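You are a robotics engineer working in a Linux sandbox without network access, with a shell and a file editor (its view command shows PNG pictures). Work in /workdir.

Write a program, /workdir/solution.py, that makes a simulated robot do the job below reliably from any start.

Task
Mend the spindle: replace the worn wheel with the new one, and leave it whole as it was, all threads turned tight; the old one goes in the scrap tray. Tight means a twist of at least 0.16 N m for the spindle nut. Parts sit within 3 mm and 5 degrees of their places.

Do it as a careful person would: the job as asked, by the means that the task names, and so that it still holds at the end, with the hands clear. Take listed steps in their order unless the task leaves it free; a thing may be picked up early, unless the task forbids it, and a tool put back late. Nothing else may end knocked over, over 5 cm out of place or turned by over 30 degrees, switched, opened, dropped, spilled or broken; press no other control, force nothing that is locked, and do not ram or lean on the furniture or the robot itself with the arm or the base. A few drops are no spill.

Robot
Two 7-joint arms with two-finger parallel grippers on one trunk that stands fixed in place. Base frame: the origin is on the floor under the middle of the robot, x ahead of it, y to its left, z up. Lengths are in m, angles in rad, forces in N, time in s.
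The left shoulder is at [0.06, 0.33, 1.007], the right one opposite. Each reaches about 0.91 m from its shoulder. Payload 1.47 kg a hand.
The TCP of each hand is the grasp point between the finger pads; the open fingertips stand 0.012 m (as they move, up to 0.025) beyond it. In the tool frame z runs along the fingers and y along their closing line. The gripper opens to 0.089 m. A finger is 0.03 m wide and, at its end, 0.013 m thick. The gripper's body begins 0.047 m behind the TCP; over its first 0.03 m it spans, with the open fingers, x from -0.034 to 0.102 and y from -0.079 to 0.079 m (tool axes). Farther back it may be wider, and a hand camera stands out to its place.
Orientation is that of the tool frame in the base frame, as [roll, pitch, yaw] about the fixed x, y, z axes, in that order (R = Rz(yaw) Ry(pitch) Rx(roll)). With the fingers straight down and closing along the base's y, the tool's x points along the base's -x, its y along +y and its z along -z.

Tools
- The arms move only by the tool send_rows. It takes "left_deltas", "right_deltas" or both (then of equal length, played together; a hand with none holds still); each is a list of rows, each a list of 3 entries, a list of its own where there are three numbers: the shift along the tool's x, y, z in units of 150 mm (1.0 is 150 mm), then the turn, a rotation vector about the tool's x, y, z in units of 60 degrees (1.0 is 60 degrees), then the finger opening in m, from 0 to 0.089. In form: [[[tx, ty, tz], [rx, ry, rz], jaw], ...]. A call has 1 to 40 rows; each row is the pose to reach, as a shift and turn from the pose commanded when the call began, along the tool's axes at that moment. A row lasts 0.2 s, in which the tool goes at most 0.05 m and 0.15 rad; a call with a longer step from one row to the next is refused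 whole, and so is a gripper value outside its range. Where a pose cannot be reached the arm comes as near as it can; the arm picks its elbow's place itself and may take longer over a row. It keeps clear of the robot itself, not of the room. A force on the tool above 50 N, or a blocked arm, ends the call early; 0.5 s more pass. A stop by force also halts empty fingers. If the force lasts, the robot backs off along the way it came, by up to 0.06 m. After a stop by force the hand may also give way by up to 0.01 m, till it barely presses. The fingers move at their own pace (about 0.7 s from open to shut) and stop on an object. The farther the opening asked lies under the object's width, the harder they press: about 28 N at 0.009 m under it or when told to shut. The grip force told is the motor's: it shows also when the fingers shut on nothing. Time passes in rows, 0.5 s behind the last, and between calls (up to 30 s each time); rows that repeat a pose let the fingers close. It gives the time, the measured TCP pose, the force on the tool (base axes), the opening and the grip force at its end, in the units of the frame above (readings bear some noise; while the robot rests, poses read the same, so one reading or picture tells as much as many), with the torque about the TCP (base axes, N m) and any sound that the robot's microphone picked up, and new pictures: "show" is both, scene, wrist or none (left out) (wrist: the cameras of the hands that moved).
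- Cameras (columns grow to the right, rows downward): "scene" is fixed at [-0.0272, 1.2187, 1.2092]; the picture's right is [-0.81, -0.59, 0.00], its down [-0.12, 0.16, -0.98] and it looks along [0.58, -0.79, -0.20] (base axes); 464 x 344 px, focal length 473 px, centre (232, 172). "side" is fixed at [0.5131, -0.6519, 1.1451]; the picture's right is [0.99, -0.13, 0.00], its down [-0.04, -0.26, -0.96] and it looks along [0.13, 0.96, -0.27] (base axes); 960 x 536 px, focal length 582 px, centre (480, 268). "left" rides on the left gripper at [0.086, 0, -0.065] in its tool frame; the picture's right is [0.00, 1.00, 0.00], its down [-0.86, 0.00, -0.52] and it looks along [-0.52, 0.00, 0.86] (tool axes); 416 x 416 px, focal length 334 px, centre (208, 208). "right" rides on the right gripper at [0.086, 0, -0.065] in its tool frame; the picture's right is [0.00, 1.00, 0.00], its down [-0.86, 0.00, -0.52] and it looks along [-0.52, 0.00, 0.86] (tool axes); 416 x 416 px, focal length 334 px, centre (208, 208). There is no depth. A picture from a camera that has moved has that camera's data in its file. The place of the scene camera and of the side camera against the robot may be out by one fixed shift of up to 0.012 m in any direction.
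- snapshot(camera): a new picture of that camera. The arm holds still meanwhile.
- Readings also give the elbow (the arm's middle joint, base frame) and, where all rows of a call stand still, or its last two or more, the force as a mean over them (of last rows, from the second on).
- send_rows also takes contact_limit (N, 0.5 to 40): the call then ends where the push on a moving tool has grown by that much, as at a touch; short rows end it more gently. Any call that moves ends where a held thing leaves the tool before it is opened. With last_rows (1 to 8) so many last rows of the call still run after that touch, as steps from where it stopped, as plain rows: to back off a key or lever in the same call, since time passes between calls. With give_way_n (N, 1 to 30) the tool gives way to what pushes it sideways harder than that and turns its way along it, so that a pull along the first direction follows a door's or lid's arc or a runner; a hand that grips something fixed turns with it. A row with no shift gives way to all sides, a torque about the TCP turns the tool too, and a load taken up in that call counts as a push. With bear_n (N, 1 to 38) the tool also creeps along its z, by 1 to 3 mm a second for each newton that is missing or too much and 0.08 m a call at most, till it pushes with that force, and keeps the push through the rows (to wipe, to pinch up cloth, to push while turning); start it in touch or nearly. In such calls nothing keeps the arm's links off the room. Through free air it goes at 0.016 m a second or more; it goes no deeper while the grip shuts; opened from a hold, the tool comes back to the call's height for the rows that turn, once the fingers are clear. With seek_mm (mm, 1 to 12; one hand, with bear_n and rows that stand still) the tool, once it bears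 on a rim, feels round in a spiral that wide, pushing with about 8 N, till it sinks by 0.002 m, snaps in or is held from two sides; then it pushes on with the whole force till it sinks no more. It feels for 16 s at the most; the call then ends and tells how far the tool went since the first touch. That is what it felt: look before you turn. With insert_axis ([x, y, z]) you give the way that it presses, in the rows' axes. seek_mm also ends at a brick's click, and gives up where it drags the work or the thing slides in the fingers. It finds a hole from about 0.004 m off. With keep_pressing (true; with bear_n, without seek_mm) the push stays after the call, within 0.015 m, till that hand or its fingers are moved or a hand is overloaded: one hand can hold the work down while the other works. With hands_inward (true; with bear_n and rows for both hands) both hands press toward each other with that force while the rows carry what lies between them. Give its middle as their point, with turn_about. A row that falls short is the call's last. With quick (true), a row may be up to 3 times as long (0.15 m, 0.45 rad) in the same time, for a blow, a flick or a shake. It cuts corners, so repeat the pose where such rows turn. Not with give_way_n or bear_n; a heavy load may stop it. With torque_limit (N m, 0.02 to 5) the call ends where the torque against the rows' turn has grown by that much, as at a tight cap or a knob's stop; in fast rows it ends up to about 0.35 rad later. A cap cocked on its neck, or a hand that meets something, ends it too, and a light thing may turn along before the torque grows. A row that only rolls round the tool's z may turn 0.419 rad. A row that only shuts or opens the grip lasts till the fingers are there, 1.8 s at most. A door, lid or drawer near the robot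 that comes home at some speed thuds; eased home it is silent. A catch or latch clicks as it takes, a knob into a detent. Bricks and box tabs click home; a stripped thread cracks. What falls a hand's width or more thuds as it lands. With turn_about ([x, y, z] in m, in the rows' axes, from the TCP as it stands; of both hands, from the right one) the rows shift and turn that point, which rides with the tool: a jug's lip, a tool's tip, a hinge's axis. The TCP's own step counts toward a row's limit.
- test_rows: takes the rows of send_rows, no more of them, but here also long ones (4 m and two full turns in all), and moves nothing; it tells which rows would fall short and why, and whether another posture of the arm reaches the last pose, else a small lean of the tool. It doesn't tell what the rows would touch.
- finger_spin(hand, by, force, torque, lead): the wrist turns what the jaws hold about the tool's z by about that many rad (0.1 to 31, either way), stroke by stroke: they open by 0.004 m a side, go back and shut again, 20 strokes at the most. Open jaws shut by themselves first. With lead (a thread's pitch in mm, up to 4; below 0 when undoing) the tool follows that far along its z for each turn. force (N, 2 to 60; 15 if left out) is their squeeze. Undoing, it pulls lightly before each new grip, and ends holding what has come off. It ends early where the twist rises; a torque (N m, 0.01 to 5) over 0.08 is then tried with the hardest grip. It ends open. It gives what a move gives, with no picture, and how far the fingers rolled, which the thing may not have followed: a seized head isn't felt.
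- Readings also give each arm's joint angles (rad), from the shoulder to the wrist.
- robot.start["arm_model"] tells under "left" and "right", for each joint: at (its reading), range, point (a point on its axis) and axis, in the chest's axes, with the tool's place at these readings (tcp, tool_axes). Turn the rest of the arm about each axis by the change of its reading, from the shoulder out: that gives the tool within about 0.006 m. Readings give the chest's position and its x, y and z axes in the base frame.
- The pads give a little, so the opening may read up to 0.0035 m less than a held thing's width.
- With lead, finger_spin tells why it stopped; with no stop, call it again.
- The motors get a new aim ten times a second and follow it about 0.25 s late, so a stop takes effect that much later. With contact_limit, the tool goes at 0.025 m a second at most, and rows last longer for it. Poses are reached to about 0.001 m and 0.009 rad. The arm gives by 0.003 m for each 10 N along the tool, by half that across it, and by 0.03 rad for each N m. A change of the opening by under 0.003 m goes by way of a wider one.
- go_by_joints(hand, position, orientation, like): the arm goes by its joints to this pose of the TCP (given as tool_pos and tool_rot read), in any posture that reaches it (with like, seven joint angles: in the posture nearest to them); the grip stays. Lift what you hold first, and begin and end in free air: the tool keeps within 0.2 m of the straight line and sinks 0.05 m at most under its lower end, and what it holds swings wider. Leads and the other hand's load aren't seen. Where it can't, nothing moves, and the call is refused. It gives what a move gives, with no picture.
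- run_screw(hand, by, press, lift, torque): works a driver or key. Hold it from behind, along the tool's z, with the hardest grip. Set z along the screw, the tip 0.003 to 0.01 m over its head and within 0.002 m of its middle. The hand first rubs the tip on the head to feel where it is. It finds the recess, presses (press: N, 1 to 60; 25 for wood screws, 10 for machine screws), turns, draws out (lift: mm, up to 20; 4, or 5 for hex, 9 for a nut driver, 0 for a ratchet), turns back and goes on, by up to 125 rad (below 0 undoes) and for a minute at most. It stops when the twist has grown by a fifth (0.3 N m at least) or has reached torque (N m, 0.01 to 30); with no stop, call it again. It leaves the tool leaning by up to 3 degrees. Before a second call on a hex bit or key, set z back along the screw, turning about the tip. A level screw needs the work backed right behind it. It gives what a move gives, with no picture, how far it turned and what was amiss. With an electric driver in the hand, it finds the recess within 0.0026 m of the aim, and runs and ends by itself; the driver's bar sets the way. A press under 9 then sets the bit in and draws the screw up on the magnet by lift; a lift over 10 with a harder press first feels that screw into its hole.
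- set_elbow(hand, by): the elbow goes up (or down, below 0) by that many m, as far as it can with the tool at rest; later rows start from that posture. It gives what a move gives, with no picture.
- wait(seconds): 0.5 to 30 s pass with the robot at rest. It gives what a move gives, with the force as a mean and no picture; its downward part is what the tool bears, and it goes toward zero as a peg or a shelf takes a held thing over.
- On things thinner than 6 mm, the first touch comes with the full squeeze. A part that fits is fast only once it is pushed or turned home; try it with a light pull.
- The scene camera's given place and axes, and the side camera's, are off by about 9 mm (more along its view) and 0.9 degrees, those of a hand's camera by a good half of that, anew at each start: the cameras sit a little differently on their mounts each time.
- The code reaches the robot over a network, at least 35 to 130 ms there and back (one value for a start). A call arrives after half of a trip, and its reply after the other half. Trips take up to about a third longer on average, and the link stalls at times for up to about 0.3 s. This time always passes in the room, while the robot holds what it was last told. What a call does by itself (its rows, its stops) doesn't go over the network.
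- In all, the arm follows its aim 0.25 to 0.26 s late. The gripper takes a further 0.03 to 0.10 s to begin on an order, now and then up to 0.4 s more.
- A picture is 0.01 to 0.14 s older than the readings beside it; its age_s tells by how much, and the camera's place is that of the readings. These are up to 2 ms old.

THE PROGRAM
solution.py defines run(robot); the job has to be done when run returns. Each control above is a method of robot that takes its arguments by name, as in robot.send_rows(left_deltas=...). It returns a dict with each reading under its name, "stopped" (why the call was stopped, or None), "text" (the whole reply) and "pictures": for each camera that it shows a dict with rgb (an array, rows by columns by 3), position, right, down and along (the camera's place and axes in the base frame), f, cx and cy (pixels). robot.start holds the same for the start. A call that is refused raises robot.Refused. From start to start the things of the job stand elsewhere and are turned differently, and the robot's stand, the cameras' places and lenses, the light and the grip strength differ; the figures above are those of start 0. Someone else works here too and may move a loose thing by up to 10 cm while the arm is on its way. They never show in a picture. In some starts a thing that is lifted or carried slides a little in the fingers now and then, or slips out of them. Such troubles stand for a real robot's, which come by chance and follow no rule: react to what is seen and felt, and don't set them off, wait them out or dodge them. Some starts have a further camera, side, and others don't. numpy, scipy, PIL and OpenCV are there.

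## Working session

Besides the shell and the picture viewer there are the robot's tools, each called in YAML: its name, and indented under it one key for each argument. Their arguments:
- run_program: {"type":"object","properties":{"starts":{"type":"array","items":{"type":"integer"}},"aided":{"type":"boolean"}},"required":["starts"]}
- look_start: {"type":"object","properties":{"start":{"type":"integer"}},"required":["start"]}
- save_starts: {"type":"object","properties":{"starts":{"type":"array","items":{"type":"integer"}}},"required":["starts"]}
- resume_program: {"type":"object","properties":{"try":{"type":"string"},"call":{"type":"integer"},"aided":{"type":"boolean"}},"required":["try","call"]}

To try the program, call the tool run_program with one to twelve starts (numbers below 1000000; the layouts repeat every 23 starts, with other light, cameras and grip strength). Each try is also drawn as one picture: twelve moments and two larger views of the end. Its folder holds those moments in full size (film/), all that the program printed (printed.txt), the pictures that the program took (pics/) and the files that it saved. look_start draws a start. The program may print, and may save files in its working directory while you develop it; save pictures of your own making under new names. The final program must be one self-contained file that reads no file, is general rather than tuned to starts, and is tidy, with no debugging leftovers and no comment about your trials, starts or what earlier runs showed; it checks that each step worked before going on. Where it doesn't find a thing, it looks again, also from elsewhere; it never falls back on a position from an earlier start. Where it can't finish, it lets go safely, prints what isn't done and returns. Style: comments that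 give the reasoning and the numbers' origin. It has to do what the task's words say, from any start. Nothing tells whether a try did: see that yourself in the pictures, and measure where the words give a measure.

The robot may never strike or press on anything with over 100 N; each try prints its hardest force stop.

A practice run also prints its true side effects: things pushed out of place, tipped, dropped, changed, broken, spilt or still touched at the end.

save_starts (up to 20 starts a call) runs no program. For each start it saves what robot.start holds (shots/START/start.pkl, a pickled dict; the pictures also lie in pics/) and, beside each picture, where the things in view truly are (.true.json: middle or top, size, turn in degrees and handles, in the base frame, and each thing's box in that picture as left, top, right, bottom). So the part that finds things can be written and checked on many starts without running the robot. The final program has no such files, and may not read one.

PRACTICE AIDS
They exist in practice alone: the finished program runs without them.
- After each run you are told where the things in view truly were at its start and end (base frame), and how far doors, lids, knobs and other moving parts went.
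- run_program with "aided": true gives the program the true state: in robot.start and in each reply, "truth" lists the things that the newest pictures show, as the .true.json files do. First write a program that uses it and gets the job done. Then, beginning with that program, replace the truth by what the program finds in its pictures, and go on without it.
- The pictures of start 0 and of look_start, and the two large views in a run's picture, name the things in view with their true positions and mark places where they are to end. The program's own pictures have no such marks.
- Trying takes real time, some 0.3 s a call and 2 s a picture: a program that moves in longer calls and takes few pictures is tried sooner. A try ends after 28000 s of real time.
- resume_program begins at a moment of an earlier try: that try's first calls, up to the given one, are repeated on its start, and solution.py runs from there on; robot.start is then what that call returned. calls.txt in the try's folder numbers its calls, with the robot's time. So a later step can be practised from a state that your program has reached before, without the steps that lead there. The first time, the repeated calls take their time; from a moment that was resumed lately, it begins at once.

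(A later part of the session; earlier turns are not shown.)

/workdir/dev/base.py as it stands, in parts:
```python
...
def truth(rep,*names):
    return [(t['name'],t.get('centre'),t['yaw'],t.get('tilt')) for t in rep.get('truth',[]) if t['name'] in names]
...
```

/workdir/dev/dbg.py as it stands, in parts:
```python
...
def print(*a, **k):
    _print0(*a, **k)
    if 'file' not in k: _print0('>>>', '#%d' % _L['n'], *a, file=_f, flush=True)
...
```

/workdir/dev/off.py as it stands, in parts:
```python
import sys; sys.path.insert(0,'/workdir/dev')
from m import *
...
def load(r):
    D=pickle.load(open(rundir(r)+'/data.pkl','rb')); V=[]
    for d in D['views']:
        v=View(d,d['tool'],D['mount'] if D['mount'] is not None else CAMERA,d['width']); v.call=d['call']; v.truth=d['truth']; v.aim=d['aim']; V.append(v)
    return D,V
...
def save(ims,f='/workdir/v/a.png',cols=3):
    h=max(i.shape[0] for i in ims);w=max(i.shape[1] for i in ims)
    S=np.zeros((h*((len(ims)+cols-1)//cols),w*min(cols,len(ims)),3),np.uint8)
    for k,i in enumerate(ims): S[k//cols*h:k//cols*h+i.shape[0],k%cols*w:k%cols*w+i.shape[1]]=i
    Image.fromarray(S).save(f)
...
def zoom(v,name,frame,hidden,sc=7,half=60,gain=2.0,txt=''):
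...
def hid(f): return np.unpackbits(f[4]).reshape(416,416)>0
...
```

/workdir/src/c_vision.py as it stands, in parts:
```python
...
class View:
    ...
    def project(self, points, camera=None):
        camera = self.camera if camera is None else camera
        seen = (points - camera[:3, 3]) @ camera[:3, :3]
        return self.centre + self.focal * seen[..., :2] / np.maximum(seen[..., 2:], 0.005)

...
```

run_program:
  starts: [13,3,4,6,7,8,9,10,11,12,14,15]
  aided: true

```text
start 13: the program ran to its end; ended at 679 s after 271 calls; force stops 0; side effects: none; picture: runs/021_start13/film.png
truly, at the start (base frame, m): backing flange middle [0.711, -0.286, 0.82], turned -135.0 degrees; sanding drum middle [0.711, -0.286, 0.834], turned -135.0 degrees; new wheel middle [0.882, -0.285, 0.748], turned -138.0 degrees; clamp flange middle [0.711, -0.286, 0.876], turned -135.0 degrees; spindle nut middle [0.711, -0.286, 0.892], turned -135.0 degrees; dust hood middle [0.72, -0.295, 0.909], turned -135.0 degrees; worn wheel middle [0.711, -0.286, 0.863], turned -135.0 degrees; scrap top [0.456, -0.456, 0.744], turned -135.0 degrees; scrap tray middle [0.456, -0.456, 0.755], turned -135.0 degrees
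truly, at the end (base frame, m): backing flange middle [0.711, -0.286, 0.82], turned -135.0 degrees; sanding drum middle [0.711, -0.286, 0.834], turned -135.0 degrees; new wheel middle [0.71, -0.286, 0.863], turned -142.0 degrees; clamp flange middle [0.711, -0.286, 0.876], turned -135.0 degrees; spindle nut middle [0.711, -0.286, 0.892], turned 20.0 degrees; dust hood middle [0.72, -0.295, 0.909], turned -135.0 degrees; worn wheel middle [0.456, -0.456, 0.752], turned -135.0 degrees; scrap top [0.457, -0.456, 0.744], turned -135.0 degrees

start 3: the program ran to its end; ended at 798 s after 385 calls; force stops 0; side effects: none; picture: runs/021_start3/film.png
truly, at the start (base frame, m): backing flange middle [0.705, 0.25, 0.82], turned -90.0 degrees; sanding drum middle [0.705, 0.25, 0.834], turned -90.0 degrees; spacer middle [0.705, 0.25, 0.849], turned -90.0 degrees; new wheel middle [0.629, 0.395, 0.748], turned 121.0 degrees; clamp flange middle [0.705, 0.25, 0.876], turned -90.0 degrees; spindle nut middle [0.705, 0.25, 0.892], turned -90.0 degrees; dust hood middle [0.718, 0.25, 0.909], turned -90.0 degrees; worn wheel middle [0.705, 0.25, 0.863], turned -90.0 degrees; scrap top [0.645, -0.05, 0.744], turned -90.0 degrees
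truly, at the end (base frame, m): backing flange middle [0.705, 0.25, 0.82], turned -90.0 degrees; sanding drum middle [0.705, 0.25, 0.834], turned -90.0 degrees; spacer middle [0.705, 0.25, 0.849], turned -90.0 degrees; new wheel middle [0.705, 0.25, 0.863], turned 121.0 degrees; clamp flange middle [0.705, 0.25, 0.876], turned -89.0 degrees; spindle nut middle [0.705, 0.25, 0.892], turned 43.0 degrees; dust hood middle [0.657, 0.444, 0.755], turned -97.0 degrees; worn wheel middle [0.647, -0.05, 0.752], turned -90.0 degrees; scrap top [0.645, -0.05, 0.744], turned -90.0 degrees
Setting it down for a new grip: the grip on the dust hood does not serve where it is to go.
Setting it down for a new grip: the grip on the dust hood does not serve where it is to go.
Setting it down for a new grip: the grip on the dust hood does not serve where it is to go.
Setting it down for a new grip: the grip on the dust hood does not serve where it is to go.
Setting it down for a new grip: the grip on the dust hood does not serve where it is to go.
Setting it down for a new grip: the grip on the dust hood does not serve where it is to go.
Trying again: the dust hood is not in the fingers.
Stopped: the dust hood could not be brought to the spindle.
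Not done: put on the dust hood.

start 4: the program ran to its end; ended at 886 s after 472 calls; force stops 0; side effects: rh hood is still touched; picture: runs/021_start4/film.png
truly, at the start (base frame, m): backing flange middle [0.705, 0.2, 0.82], turned -90.0 degrees; sanding drum middle [0.705, 0.2, 0.834], turned -90.0 degrees; spacer middle [0.705, 0.2, 0.849], turned -90.0 degrees; new wheel middle [0.624, 0.365, 0.748], turned 7.0 degrees; clamp flange middle [0.705, 0.2, 0.876], turned -90.0 degrees; spindle nut middle [0.705, 0.2, 0.892], turned -90.0 degrees; dust hood middle [0.718, 0.2, 0.909], turned -90.0 degrees; worn wheel middle [0.705, 0.2, 0.863], turned -90.0 degrees; scrap top [0.645, -0.1, 0.744], turned -90.0 degrees; scrap tray middle [0.645, -0.1, 0.755], turned -90.0 degrees
truly, at the end (base frame, m): backing flange middle [0.705, 0.2, 0.82], turned -90.0 degrees; sanding drum middle [0.705, 0.2, 0.834], turned -90.0 degrees; spacer middle [0.705, 0.2, 0.849], turned -90.0 degrees; new wheel middle [0.705, 0.2, 0.863], turned 7.0 degrees; clamp flange middle [0.705, 0.2, 0.876], turned -99.0 degrees; spindle nut middle [0.705, 0.2, 0.892], turned 96.0 degrees; dust hood middle [0.575, 0.222, 1.071], turned 174.0 degrees; worn wheel middle [0.648, -0.102, 0.752], turned -130.0 degrees; scrap top [0.645, -0.1, 0.744], turned -90.0 degrees
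Trying again: the dust hood is not in the fingers.
Setting it down for a new grip: the grip on the dust hood does not serve where it is to go.
Setting it down for a new grip: the grip on the dust hood does not serve where it is to go.
Setting it down for a new grip: the grip on the dust hood does not serve where it is to go.
Setting it down for a new grip: the grip on the dust hood does not serve where it is to go.
Trying again: there is no free spot for the dust hood.
Setting it down for a new grip: the grip on the dust hood does not serve where it is to go.
Trying again: there is no free spot for the dust hood.
Setting it down for a new grip: the grip on the dust hood does not serve where it is to go.
Trying again: there is no free spot for the dust hood.
Stopped: the dust hood could not be brought to the spindle.
Not done: put on the dust hood.
Not set down: there is no free spot for the dust hood.

start 6: the program ran to its end; ended at 800 s after 389 calls; force stops 0; side effects: none; picture: runs/021_start6/film.png
truly, at the start (base frame, m): backing flange middle [0.705, 0.25, 0.82], turned -90.0 degrees; sanding drum middle [0.705, 0.25, 0.834], turned -90.0 degrees; spacer middle [0.705, 0.25, 0.849], turned -90.0 degrees; new wheel middle [0.586, 0.352, 0.748], turned -52.0 degrees; clamp flange middle [0.705, 0.25, 0.876], turned -90.0 degrees; spindle nut middle [0.705, 0.25, 0.892], turned -90.0 degrees; dust hood middle [0.718, 0.25, 0.909], turned -90.0 degrees; worn wheel middle [0.705, 0.25, 0.863], turned -90.0 degrees; scrap top [0.645, -0.05, 0.744], turned -90.0 degrees
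truly, at the end (base frame, m): backing flange middle [0.705, 0.25, 0.82], turned -90.0 degrees; sanding drum middle [0.705, 0.25, 0.834], turned -90.0 degrees; spacer middle [0.705, 0.25, 0.849], turned -90.0 degrees; new wheel middle [0.705, 0.25, 0.863], turned -52.0 degrees; clamp flange middle [0.705, 0.25, 0.876], turned -137.0 degrees; spindle nut middle [0.705, 0.25, 0.892], turned 44.0 degrees; dust hood middle [0.676, 0.446, 0.755], turned -89.0 degrees; worn wheel middle [0.644, -0.05, 0.752], turned -90.0 degrees; scrap top [0.645, -0.05, 0.744], turned -90.0 degrees
Setting it down for a new grip: the grip on the dust hood does not serve where it is to go.
Setting it down for a new grip: the grip on the dust hood does not serve where it is to go.
Setting it down for a new grip: the grip on the dust hood does not serve where it is to go.
Setting it down for a new grip: the grip on the dust hood does not serve where it is to go.
Setting it down for a new grip: the grip on the dust hood does not serve where it is to go.
Setting it down for a new grip: the grip on the dust hood does not serve where it is to go.
Stopped: the dust hood could not be brought to the spindle.
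Not done: put on the dust hood.

start 7: the program ran to its end; ended at 818 s after 390 calls; force stops 0; side effects: none; picture: runs/021_start7/film.png
truly, at the start (base frame, m): backing flange middle [0.705, 0.2, 0.82], turned -90.0 degrees; sanding drum middle [0.705, 0.2, 0.834], turned -90.0 degrees; spacer middle [0.705, 0.2, 0.849], turned -90.0 degrees; new wheel middle [0.676, 0.416, 0.748], turned 100.0 degrees; clamp flange middle [0.705, 0.2, 0.876], turned -90.0 degrees; spindle nut middle [0.705, 0.2, 0.892], turned -90.0 degrees; dust hood middle [0.718, 0.2, 0.909], turned -90.0 degrees; worn wheel middle [0.705, 0.2, 0.863], turned -90.0 degrees; scrap top [0.645, -0.1, 0.744], turned -90.0 degrees
truly, at the end (base frame, m): backing flange middle [0.705, 0.2, 0.82], turned -90.0 degrees; sanding drum middle [0.705, 0.2, 0.834], turned -90.0 degrees; spacer middle [0.705, 0.2, 0.849], turned -90.0 degrees; new wheel middle [0.705, 0.2, 0.863], turned 101.0 degrees; clamp flange middle [0.705, 0.2, 0.876], turned -94.0 degrees; spindle nut middle [0.705, 0.2, 0.892], turned -87.0 degrees; dust hood middle [0.682, 0.396, 0.755], turned -90.0 degrees; worn wheel middle [0.646, -0.101, 0.752], turned -126.0 degrees; scrap top [0.645, -0.1, 0.744], turned -90.0 degrees
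Setting it down for a new grip: the grip on the dust hood does not serve where it is to go.
Setting it down for a new grip: the grip on the dust hood does not serve where it is to go.
Setting it down for a new grip: the grip on the dust hood does not serve where it is to go.
Setting it down for a new grip: the grip on the dust hood does not serve where it is to go.
Setting it down for a new grip: the grip on the dust hood does not serve where it is to go.
Setting it down for a new grip: the grip on the dust hood does not serve where it is to go.
Stopped: the dust hood could not be brought to the spindle.
Not done: put on the dust hood.

start 8: the program ran to its end; ended at 845 s after 401 calls; force stops 0; side effects: none; picture: runs/021_start8/film.png
truly, at the start (base frame, m): backing flange middle [0.705, 0.2, 0.82], turned -90.0 degrees; sanding drum middle [0.705, 0.2, 0.834], turned -90.0 degrees; spacer middle [0.705, 0.2, 0.849], turned -90.0 degrees; new wheel middle [0.766, 0.427, 0.748], turned -118.0 degrees; clamp flange middle [0.705, 0.2, 0.876], turned -90.0 degrees; spindle nut middle [0.705, 0.2, 0.892], turned -90.0 degrees; dust hood middle [0.718, 0.2, 0.909], turned -90.0 degrees; worn wheel middle [0.705, 0.2, 0.863], turned -90.0 degrees; scrap top [0.645, -0.1, 0.744], turned -90.0 degrees
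truly, at the end (base frame, m): backing flange middle [0.705, 0.2, 0.82], turned -90.0 degrees; sanding drum middle [0.705, 0.2, 0.834], turned -90.0 degrees; spacer middle [0.705, 0.2, 0.849], turned -90.0 degrees; new wheel middle [0.705, 0.2, 0.863], turned -116.0 degrees; clamp flange middle [0.705, 0.2, 0.876], turned -90.0 degrees; spindle nut middle [0.705, 0.2, 0.892], turned 96.0 degrees; dust hood middle [0.682, 0.395, 0.755], turned -91.0 degrees; worn wheel middle [0.646, -0.101, 0.752], turned -126.0 degrees; scrap top [0.645, -0.1, 0.744], turned -90.0 degrees
Trying again: the dust hood is not in the fingers.
Trying again: the new wheel is not in the fingers.
Setting it down for a new grip: the grip on the dust hood does not serve where it is to go.
Trying again: the dust hood is not in the fingers.
Setting it down for a new grip: the grip on the dust hood does not serve where it is to go.
Trying again: the dust hood is not in the fingers.
Setting it down for a new grip: the grip on the dust hood does not serve where it is to go.
Setting it down for a new grip: the grip on the dust hood does not serve where it is to go.
Setting it down for a new grip: the grip on the dust hood does not serve where it is to go.
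Stopped: the dust hood could not be brought to the spindle.
Not done: put on the dust hood.

start 9: the program ran to its end; ended at 920 s after 389 calls; force stops 0; side effects: none; picture: runs/021_start9/film.png
truly, at the start (base frame, m): backing flange middle [0.705, 0.2, 0.82], turned -90.0 degrees; sanding drum middle [0.705, 0.2, 0.834], turned -90.0 degrees; spacer middle [0.705, 0.2, 0.849], turned -90.0 degrees; new wheel middle [0.697, 0.379, 0.748], turned 87.0 degrees; clamp flange middle [0.705, 0.2, 0.876], turned -90.0 degrees; spindle nut middle [0.705, 0.2, 0.892], turned -90.0 degrees; dust hood middle [0.718, 0.2, 0.909], turned -90.0 degrees; worn wheel middle [0.705, 0.2, 0.863], turned -90.0 degrees; scrap top [0.645, -0.1, 0.744], turned -90.0 degrees
truly, at the end (base frame, m): backing flange middle [0.705, 0.2, 0.82], turned -90.0 degrees; sanding drum middle [0.705, 0.2, 0.834], turned -90.0 degrees; spacer middle [0.705, 0.2, 0.849], turned -90.0 degrees; new wheel middle [0.705, 0.2, 0.863], turned 87.0 degrees; clamp flange middle [0.705, 0.2, 0.876], turned -97.0 degrees; spindle nut middle [0.628, 0.041, 0.756], turned -2.0 degrees; dust hood middle [0.636, 0.518, 0.755], turned -90.0 degrees; worn wheel middle [0.647, -0.101, 0.752], turned -130.0 degrees; scrap top [0.645, -0.1, 0.744], turned -90.0 degrees
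Trying again: the dust hood is not in the fingers.
Trying again: the spindle nut is not in the fingers.
Trying again: the spindle nut does not stay where it was seen.
Stopped: the spindle nut does not come off.
Not done: put on the spindle nut; tighten the spindle nut; put on the dust hood.

start 10: the program ran to its end; ended at 835 s after 397 calls; force stops 0; side effects: none; picture: runs/021_start10/film.png
truly, at the start (base frame, m): backing flange middle [0.705, 0.2, 0.82], turned -90.0 degrees; sanding drum middle [0.705, 0.2, 0.834], turned -90.0 degrees; spacer middle [0.705, 0.2, 0.849], turned -90.0 degrees; new wheel middle [0.666, 0.455, 0.748], turned -49.0 degrees; clamp flange middle [0.705, 0.2, 0.876], turned -90.0 degrees; spindle nut middle [0.705, 0.2, 0.892], turned -90.0 degrees; dust hood middle [0.718, 0.2, 0.909], turned -90.0 degrees; worn wheel middle [0.705, 0.2, 0.863], turned -90.0 degrees; scrap top [0.645, -0.1, 0.744], turned -90.0 degrees
truly, at the end (base frame, m): backing flange middle [0.705, 0.2, 0.82], turned -90.0 degrees; sanding drum middle [0.705, 0.2, 0.834], turned -90.0 degrees; spacer middle [0.705, 0.2, 0.849], turned -90.0 degrees; new wheel middle [0.705, 0.2, 0.863], turned -44.0 degrees; clamp flange middle [0.705, 0.2, 0.876], turned -90.0 degrees; spindle nut middle [0.705, 0.2, 0.892], turned 71.0 degrees; dust hood middle [0.682, 0.396, 0.755], turned -90.0 degrees; worn wheel middle [0.645, -0.1, 0.752], turned -126.0 degrees; scrap top [0.645, -0.1, 0.744], turned -90.0 degrees
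Trying again: the dust hood is not in the fingers.
Trying again: the spindle nut is not in the fingers.
Setting it down for a new grip: the grip on the dust hood does not serve where it is to go.
Trying again: the dust hood is not in the fingers.
Setting it down for a new grip: the grip on the dust hood does not serve where it is to go.
Setting it down for a new grip: the grip on the dust hood does not serve where it is to go.
Setting it down for a new grip: the grip on the dust hood does not serve where it is to go.
Setting it down for a new grip: the grip on the dust hood does not serve where it is to go.
Stopped: the dust hood could not be brought to the spindle.
Not done: put on the dust hood.

start 11: the program ran to its end; ended at 799 s after 390 calls; force stops 0; side effects: none; picture: runs/021_start11/film.png
truly, at the start (base frame, m): backing flange middle [0.705, 0.2, 0.82], turned -90.0 degrees; sanding drum middle [0.705, 0.2, 0.834], turned -90.0 degrees; spacer middle [0.705, 0.2, 0.849], turned -90.0 degrees; new wheel middle [0.581, 0.342, 0.748], turned 21.0 degrees; clamp flange middle [0.705, 0.2, 0.876], turned -90.0 degrees; spindle nut middle [0.705, 0.2, 0.892], turned -90.0 degrees; dust hood middle [0.718, 0.2, 0.909], turned -90.0 degrees; worn wheel middle [0.705, 0.2, 0.863], turned -90.0 degrees; scrap top [0.645, -0.1, 0.744], turned -90.0 degrees
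truly, at the end (base frame, m): backing flange middle [0.705, 0.2, 0.82], turned -89.0 degrees; sanding drum middle [0.705, 0.2, 0.834], turned -89.0 degrees; spacer middle [0.705, 0.2, 0.849], turned -89.0 degrees; new wheel middle [0.705, 0.2, 0.863], turned 21.0 degrees; clamp flange middle [0.705, 0.2, 0.876], turned -90.0 degrees; spindle nut middle [0.705, 0.2, 0.892], turned 65.0 degrees; dust hood middle [0.681, 0.395, 0.755], turned -91.0 degrees; worn wheel middle [0.647, -0.102, 0.752], turned -125.0 degrees; scrap top [0.645, -0.1, 0.744], turned -90.0 degrees
Setting it down for a new grip: the grip on the dust hood does not serve where it is to go.
Setting it down for a new grip: the grip on the dust hood does not serve where it is to go.
Setting it down for a new grip: the grip on the dust hood does not serve where it is to go.
Setting it down for a new grip: the grip on the dust hood does not serve where it is to go.
Setting it down for a new grip: the grip on the dust hood does not serve where it is to go.
Setting it down for a new grip: the grip on the dust hood does not serve where it is to go.
Stopped: the dust hood could not be brought to the spindle.
Not done: put on the dust hood.

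start 12: the program ran to its end; ended at 445 s after 118 calls; force stops 0; side effects: none; picture: runs/021_start12/film.png
truly, at the start (base frame, m): backing flange middle [0.705, 0.25, 0.82], turned -90.0 degrees; sanding drum middle [0.705, 0.25, 0.834], turned -90.0 degrees; new wheel middle [0.698, 0.395, 0.748], turned -24.0 degrees; clamp flange middle [0.705, 0.25, 0.876], turned -90.0 degrees; spindle nut middle [0.705, 0.25, 0.892], turned -90.0 degrees; dust hood middle [0.718, 0.25, 0.909], turned -90.0 degrees; worn wheel middle [0.705, 0.25, 0.863], turned -90.0 degrees; scrap top [0.645, -0.05, 0.744], turned -90.0 degrees
truly, at the end (base frame, m): backing flange middle [0.705, 0.25, 0.82], turned -90.0 degrees; sanding drum middle [0.705, 0.25, 0.834], turned -90.0 degrees; new wheel middle [0.698, 0.395, 0.748], turned -24.0 degrees; clamp flange middle [0.705, 0.25, 0.876], turned -90.0 degrees; spindle nut middle [0.705, 0.25, 0.899], turned -90.0 degrees; dust hood middle [0.64, 0.535, 0.755], turned -90.0 degrees; worn wheel middle [0.705, 0.25, 0.863], turned -90.0 degrees; scrap top [0.645, -0.05, 0.744], turned -90.0 degrees
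Trying again: the spindle nut is not in the fingers.
Stopped: the spindle nut does not come off.
Not done: take off the spindle nut; take off the clamp flange; scrap the worn wheel; put on the new wheel; put on the clamp flange; put on the spindle nut; tighten the spindle nut; put on the dust hood.

start 14: the program ran to its end; ended at 821 s after 382 calls; force stops 0; side effects: none; picture: runs/021_start14/film.png
truly, at the start (base frame, m): backing flange middle [0.705, 0.2, 0.82], turned -90.0 degrees; sanding drum middle [0.705, 0.2, 0.834], turned -90.0 degrees; spacer middle [0.705, 0.2, 0.849], turned -90.0 degrees; new wheel middle [0.671, 0.435, 0.748], turned -62.0 degrees; clamp flange middle [0.705, 0.2, 0.876], turned -90.0 degrees; spindle nut middle [0.705, 0.2, 0.892], turned -90.0 degrees; dust hood middle [0.718, 0.2, 0.909], turned -90.0 degrees; worn wheel middle [0.705, 0.2, 0.863], turned -90.0 degrees; scrap top [0.645, -0.1, 0.744], turned -90.0 degrees
truly, at the end (base frame, m): backing flange middle [0.705, 0.2, 0.82], turned -90.0 degrees; sanding drum middle [0.705, 0.2, 0.834], turned -90.0 degrees; spacer middle [0.705, 0.2, 0.849], turned -90.0 degrees; new wheel middle [0.705, 0.2, 0.863], turned -62.0 degrees; clamp flange middle [0.577, 0.06, 0.745], turned -86.0 degrees; spindle nut middle [0.705, 0.2, 0.892], turned 49.0 degrees; dust hood middle [0.684, 0.396, 0.755], turned -90.0 degrees; worn wheel middle [0.647, -0.101, 0.752], turned -126.0 degrees; scrap top [0.645, -0.1, 0.744], turned -90.0 degrees
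Trying again: the clamp flange is not in the fingers.
Setting it down for a new grip: the grip on the dust hood does not serve where it is to go.
Setting it down for a new grip: the grip on the dust hood does not serve where it is to go.
Trying again: the dust hood is not in the fingers.
Setting it down for a new grip: the grip on the dust hood does not serve where it is to go.
Setting it down for a new grip: the grip on the dust hood does not serve where it is to go.
Setting it down for a new grip: the grip on the dust hood does not serve where it is to go.
Setting it down for a new grip: the grip on the dust hood does not serve where it is to go.
Stopped: the dust hood could not be brought to the spindle.
Not done: put on the dust hood.

start 15: the program ran to its end; ended at 839 s after 391 calls; force stops 0; side effects: none; picture: runs/021_start15/film.png
truly, at the start (base frame, m): backing flange middle [0.705, 0.2, 0.82], turned -90.0 degrees; sanding drum middle [0.705, 0.2, 0.834], turned -90.0 degrees; spacer middle [0.705, 0.2, 0.849], turned -90.0 degrees; new wheel middle [0.774, 0.328, 0.748], turned 131.0 degrees; clamp flange middle [0.705, 0.2, 0.876], turned -90.0 degrees; spindle nut middle [0.705, 0.2, 0.892], turned -90.0 degrees; dust hood middle [0.718, 0.2, 0.909], turned -90.0 degrees; worn wheel middle [0.705, 0.2, 0.863], turned -90.0 degrees; scrap top [0.645, -0.1, 0.744], turned -90.0 degrees
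truly, at the end (base frame, m): backing flange middle [0.705, 0.2, 0.82], turned -90.0 degrees; sanding drum middle [0.705, 0.2, 0.834], turned -90.0 degrees; spacer middle [0.705, 0.2, 0.849], turned -90.0 degrees; new wheel middle [0.705, 0.2, 0.863], turned -166.0 degrees; clamp flange middle [0.705, 0.2, 0.876], turned -90.0 degrees; spindle nut middle [0.705, 0.2, 0.892], turned 97.0 degrees; dust hood middle [0.681, 0.394, 0.755], turned -90.0 degrees; worn wheel middle [0.646, -0.1, 0.752], turned -126.0 degrees; scrap top [0.645, -0.1, 0.744], turned -90.0 degrees
Setting it down for a new grip: the grip on the dust hood does not serve where it is to go.
Setting it down for a new grip: the grip on the dust hood does not serve where it is to go.
Setting it down for a new grip: the grip on the dust hood does not serve where it is to go.
Setting it down for a new grip: the grip on the dust hood does not serve where it is to go.
Setting it down for a new grip: the grip on the dust hood does not serve where it is to go.
Setting it down for a new grip: the grip on the dust hood does not serve where it is to go.
Stopped: the dust hood could not be brought to the spindle.
Not done: put on the dust hood.
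```

```bash
cd /workdir; cat > dev/lg.sh <<'E'
# usage: lg.sh RUN pattern before after
grep -B${3:-4} -A${4:-6} -- "$2" /workdir/runs/$1/log.txt | sed -e 's/stopped in row \([0-9]*\) ([a-z]* hand)/row\1/; s/send_rows {}//; s/ age 0//; s/  */ /g' | cut -c1-${5:-170}
E
for s in 4 8 9 10 12 14; do echo "=== $s"; bash dev/lg.sh 021_start$s "not in the fingers" 3 4 | grep -v "grip yaw\|^#[0-9]* bring"; done
```

```text
=== 4
#37 take_up ['dust hood']
 #44 [0.741, 0.2023, 0.9871] 0.0 [0.9, -0.6, 1.0] ['heard: pop', 'row7: the held thing left the tool; the commanded pose is now the measured one']
>>> #44 Trying again: the dust hood is not in the fingers.
#46 search ['dust hood']
 #50 on_spindle dust hood True [0.93] off seat [-0. 0.1 1. ] err [1.1 0.2 0.1] true [0.717, 0.2, 0.91] tilt 0/0.1
#50 take_up ['dust hood']
=== 8
 #44 [0.7387, 0.1998, 0.9912] 0.0268 [-0.6, 0.0, 0.5] ['heard: pop']
#44 put_on_bench []
 bare True [-61.7 192.3 24.5]
>>> #51 Trying again: the dust hood is not in the fingers.
#53 search ['dust hood']
 #57 on_spindle dust hood False [0.07] err [ 108.3 -195.4 154. ] true [0.61, 0.395, 0.755] tilt 17/0.0
 #61 spot dust hood True [0.89] err [-1.5 -1.2 -0.3] true [0.61, 0.395, 0.755] tilt 17/16.5
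--
 #153 spot new wheel True [0.83] err [-0.4 -1.1 -0.5] true [0.766, 0.427, 0.748] tilt 0/0.3
 #157 [0.7639, 0.4248, 0.8156] 0.0 [0.0, -0.2, 0.1] ['row7: the held thing left the tool; the commanded pose is now the measured one']
>>> #157 Trying again: the new wheel is not in the fingers.
#159 search ['new wheel']
 #163 on_spindle new wheel False [0.26] err [ -58.7 -224.3 115. ] true [0.764, 0.424, 0.748] tilt 0/0.0
 #167 spot new wheel True [1.0] err [-0.7 -1.2 -0.1] true [0.764, 0.424, 0.748] tilt 0/0.1
#167 take_up ['new wheel']
--
 #287 spot dust hood True [0.93] err [0.3 0.1 0.8] true [0.682, 0.394, 0.755] tilt 17/16.5
 #291 [0.6949, 0.3961, 0.8409] 0.0001 [-0.1, -0.2, 0.7] ['row7: the held thing left the tool; the commanded pose is now the measured one']
>>> #291 Trying again: the dust hood is not in the fingers.
#293 search ['dust hood']
 #297 on_spindle dust hood False [0.11] err [ 35.3 -194.4 154. ] true [0.683, 0.394, 0.755] tilt 17/0.0
 #301 spot dust hood True [0.88] err [-1.3 -0.3 1. ] true [0.683, 0.394, 0.755] tilt 17/16.1
#301 take_up ['dust hood']
--
#310 put_on_bench []
 #311 [0.6954, 0.3939, 0.9854] 0.028 [-0.2, -0.1, 0.0] ['heard: thud']
 #312 [0.6949, 0.3953, 0.9851] 0.0 [-0.9, -0.2, 0.0] ['row1: the held thing left the tool; the commanded pose is now the measured one']
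>>> #312 Trying again: the dust hood is not in the fingers.
#314 search ['dust hood']
 #318 on_spindle dust hood False [0.12] err [ 124.3 -195.4 154. ] true [0.594, 0.395, 0.755] tilt 17/0.0
 #322 spot dust hood True [0.92] err [-1.5 -0.1 -0.7] true [0.594, 0.395, 0.755] tilt 17/16.6
#322 take_up ['dust hood']
=== 9
#37 take_up ['dust hood']
 #44 [0.7407, 0.2012, 0.9906] 0.0 [0.4, 1.0, -0.7] ['heard: pop', 'row7: the held thing left the tool; the commanded pose is now the measured one']
>>> #44 Trying again: the dust hood is not in the fingers.
#46 search ['dust hood']
 #50 on_spindle dust hood True [0.93] off seat [-0.7 0.2 0.6] err [ 0.4 -0.1 -1.2] true [0.717, 0.2, 0.91] tilt 0/0.1
#50 take_up ['dust hood']
--
 #213 spot spindle nut True [0.9] err [ 0.6 -1.2 -0.9] true [0.629, 0.063, 0.75] tilt 0/0.1
#217 put_on_shaft []
 #218 [0.6338, 0.0628, 0.8635] 0.0 [1.0, 0.2, 3.2] ['row3: the held thing left the tool; the commanded pose is now the measured one']
>>> #218 Trying again: the spindle nut is not in the fingers.
#220 search ['spindle nut']
 #224 on_spindle spindle nut False [0.56] err [ 77.1 158.8 135.1] true [0.628, 0.041, 0.756] tilt 90/0.0
 #228 spot spindle nut False [0.3] err [-628. -41. -746.] true [0.628, 0.041, 0.756] tilt 90/0.0
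 #232 spot spindle nut True [0.73] err [-0.1 -7.9 -6.9] true [0.628, 0.041, 0.756] tilt 90/0.0
=== 10
 #44 [0.7398, 0.2028, 0.9898] 0.0267 [0.0, 0.1, -1.0] ['heard: pop']
#44 put_on_bench []
>>> #45 Trying again: the dust hood is not in the fingers.
#47 search ['dust hood']
 #51 on_spindle dust hood False [0.11] err [ 102. -425.7 153. ] true [0.616, 0.626, 0.755] tilt 17/0.0
 #55 spot dust hood True [0.98] err [-0. 1.2 -2.4] true [0.616, 0.626, 0.755] tilt 17/16.2
--
#189 take_up ['spindle nut']
 #194 spot spindle nut True [1.0] err [-0.3 -0. -0.9] true [0.687, 0.341, 0.75] tilt 0/0.1
>>> #197 Trying again: the spindle nut is not in the fingers.
#199 search ['spindle nut']
 #203 on_spindle spindle nut False [0.57] err [ -29. -167.7 141. ] true [0.734, 0.368, 0.75] tilt 0/0.0
 #207 spot spindle nut True [1.0] err [-0.5 -0.7 -1. ] true [0.734, 0.368, 0.75] tilt 0/0.0
#207 take_up ['spindle nut']
--
 #278 spot dust hood True [0.93] err [ 0.6 0.3 -1.2] true [0.682, 0.395, 0.755] tilt 17/16.7
 #282 [0.6966, 0.3953, 0.8399] 0.0 [-0.1, 0.1, -1.1] ['row7: the held thing left the tool; the commanded pose is now the measured one']
>>> #282 Trying again: the dust hood is not in the fingers.
#284 search ['dust hood']
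 #288 on_spindle dust hood False [0.1] err [ 35. -193.7 153. ] true [0.683, 0.394, 0.755] tilt 17/0.0
 #292 spot dust hood True [0.96] err [ 0.4 0.4 -0.5] true [0.683, 0.394, 0.755] tilt 17/16.1
#292 take_up ['dust hood']
=== 12
 #70 finger_spin {'by': -12.566370614359172} [0.7036, 0.2498, 0.9196] 0.048 [0.2, -0.9, -0.1] ['fingers rolled: -12.566', 'strokes: 6']
 #74 finger_spin {'by': -12.566370614359172} [0.7053, 0.2501, 0.9249] 0.0319 [0.1, -0.3, -0.4] ['fingers rolled: -12.566', 'strokes: 6', 'stopped: it has come off its thr
 #75 [0.7051, 0.2499, 0.9663] 0.0 [-1.0, -0.1, -0.2] ['row5: the held thing left the tool; the commanded pose is now the measured one']
>>> #75 Trying again: the spindle nut is not in the fingers.
#77 search ['spindle nut']
 #81 on_spindle spindle nut True [0.96] off seat [ 0.3 -0. 6.8] err [ 0.2 -0.1 -0.5] true [0.705, 0.25, 0.899] tilt 0/0.2
#81 take_up ['spindle nut']
=== 14
#170 take_up ['clamp flange']
 #175 spot clamp flange True [1.0] err [ 1. 0.8 -1.2] true [0.63, 0.059, 0.745] tilt 0/0.0
>>> #178 Trying again: the clamp flange is not in the fingers.
#180 search ['clamp flange']
 #184 on_spindle clamp flange True [0.71] off seat [0.7 1.3 0.8] err [129.1 141.6 130.8] true [0.577, 0.06, 0.745] tilt 0/1.5
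#184 take_up ['spindle nut']
--
#259 put_on_bench []
 bare True [ 1.4 194.7 24.5]
 #267 [0.6972, 0.3944, 0.818] 0.0 [-0.6, 1.3, 0.1] ['heard: thud', 'row5: the held thing left the tool; the commanded pose is now the measured one']
>>> #267 Trying again: the dust hood is not in the fingers.
#269 search ['dust hood']
 #273 on_spindle dust hood False [0.11] err [ 114.2 -204.7 153. ] true [0.604, 0.405, 0.755] tilt 17/0.0
 #277 spot dust hood True [1.0] err [-0.9 0.2 -1.9] true [0.604, 0.405, 0.755] tilt 17/16.4
#277 take_up ['dust hood']
```

```bash
cd /workdir && grep "spot spindle nut" runs/021_start9/log.txt | cut -c1-60 | tail -12 | tr '\n' ';'; cat > /tmp/p.py <<'E'
import sys; sys.path.insert(0,'/workdir/dev')
from off import *
ims=[]
D,V=load('021_start9')
def crop(v,p,half=45,sc=7,gain=1.8):
    c=np.clip(v.project(np.array(p)),half,416-half).astype(int)
    im=np.clip(255*(v.rgb/255)**(1/gain),0,255).astype(np.uint8)[c[1]-half:c[1]+half,c[0]-half:c[0]+half]
    im=cv2.resize(im,None,fx=sc,fy=sc,interpolation=cv2.INTER_CUBIC); cv2.putText(im,'#%d'%v.call,(3,14),0,0.5,(255,0,255),1); return im
L=[v for v in V if v.call>226 and 'spindle nut' in v.truth]
L=sorted(L,key=lambda v:np.linalg.norm(v.camera[:3,3]-v.truth['spindle nut']['centre']))
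print([(v.call,v.truth['spindle nut']['yaw']) for v in L], L[0].truth['spindle nut'])
ims=[crop(v,v.truth['spindle nut']['centre']) for v in (L[0],L[-2])]
D,V=load('021_start14'); f=[f for f in D['fits'] if V[f[0]].call==184][0]
ims.append(zoom(V[f[0]],f[1],f[6],hid(f),4,78,1.2))
save(ims)
E
python3 /tmp/p.py
```

```text
  #282 spot spindle nut False [] err [-628.  -41. -746.] tru;  #286 spot spindle nut True [0.77] err [-0.5 -7.8 -6.9] tru;  #291 spot spindle nut False [0.26, 0.43, 0.27] err [-628. ;  #300 spot spindle nut False [] err [-628.  -41. -746.] tru;  #304 spot spindle nut True [0.68] err [-0.4 -8.9 -6.9] tru;  #309 spot spindle nut False [0.42, 0.24, 0.26] err [-628. ;  #318 spot spindle nut False [] err [-628.  -41. -746.] tru;  #322 spot spindle nut True [0.76] err [-1.2 -8.1 -6.9] tru;  #327 spot spindle nut False [0.4, 0.27, 0.26] err [-628.  ;  #336 spot spindle nut False [] err [-628.  -41. -746.] tru;  #340 spot spindle nut True [0.72] err [-0.2 -8.  -6.9] tru;  #347 spot spindle nut False [0.17, 0.4, 0.24] err [-628.  ;[(327, -2.0), (255, -2.0), (237, -2.0), (291, -2.0), (347, -2.0), (309, -2.0), (273, -2.0), (278, -2.0), (352, -2.0), (332, -2.0), (242, -2.0), (296, -2.0), (314, -2.0), (260, -2.0), (232, -2.0), (250, -2.0), (268, -2.0), (286, -2.0), (322, -2.0), (304, -2.0), (340, -2.0), (300, -2.0), (264, -2.0), (318, -2.0), (246, -2.0), (336, -2.0), (282, -2.0), (228, -2.0)] {'name': 'spindle nut', 'centre': [0.628, 0.041, 0.756], 'size': [0.032, 0.032, 0.02], 'yaw': -2.0, 'tilt': 90, 'foot_top_z': [0.736, 0.776], 'n': 327}
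```

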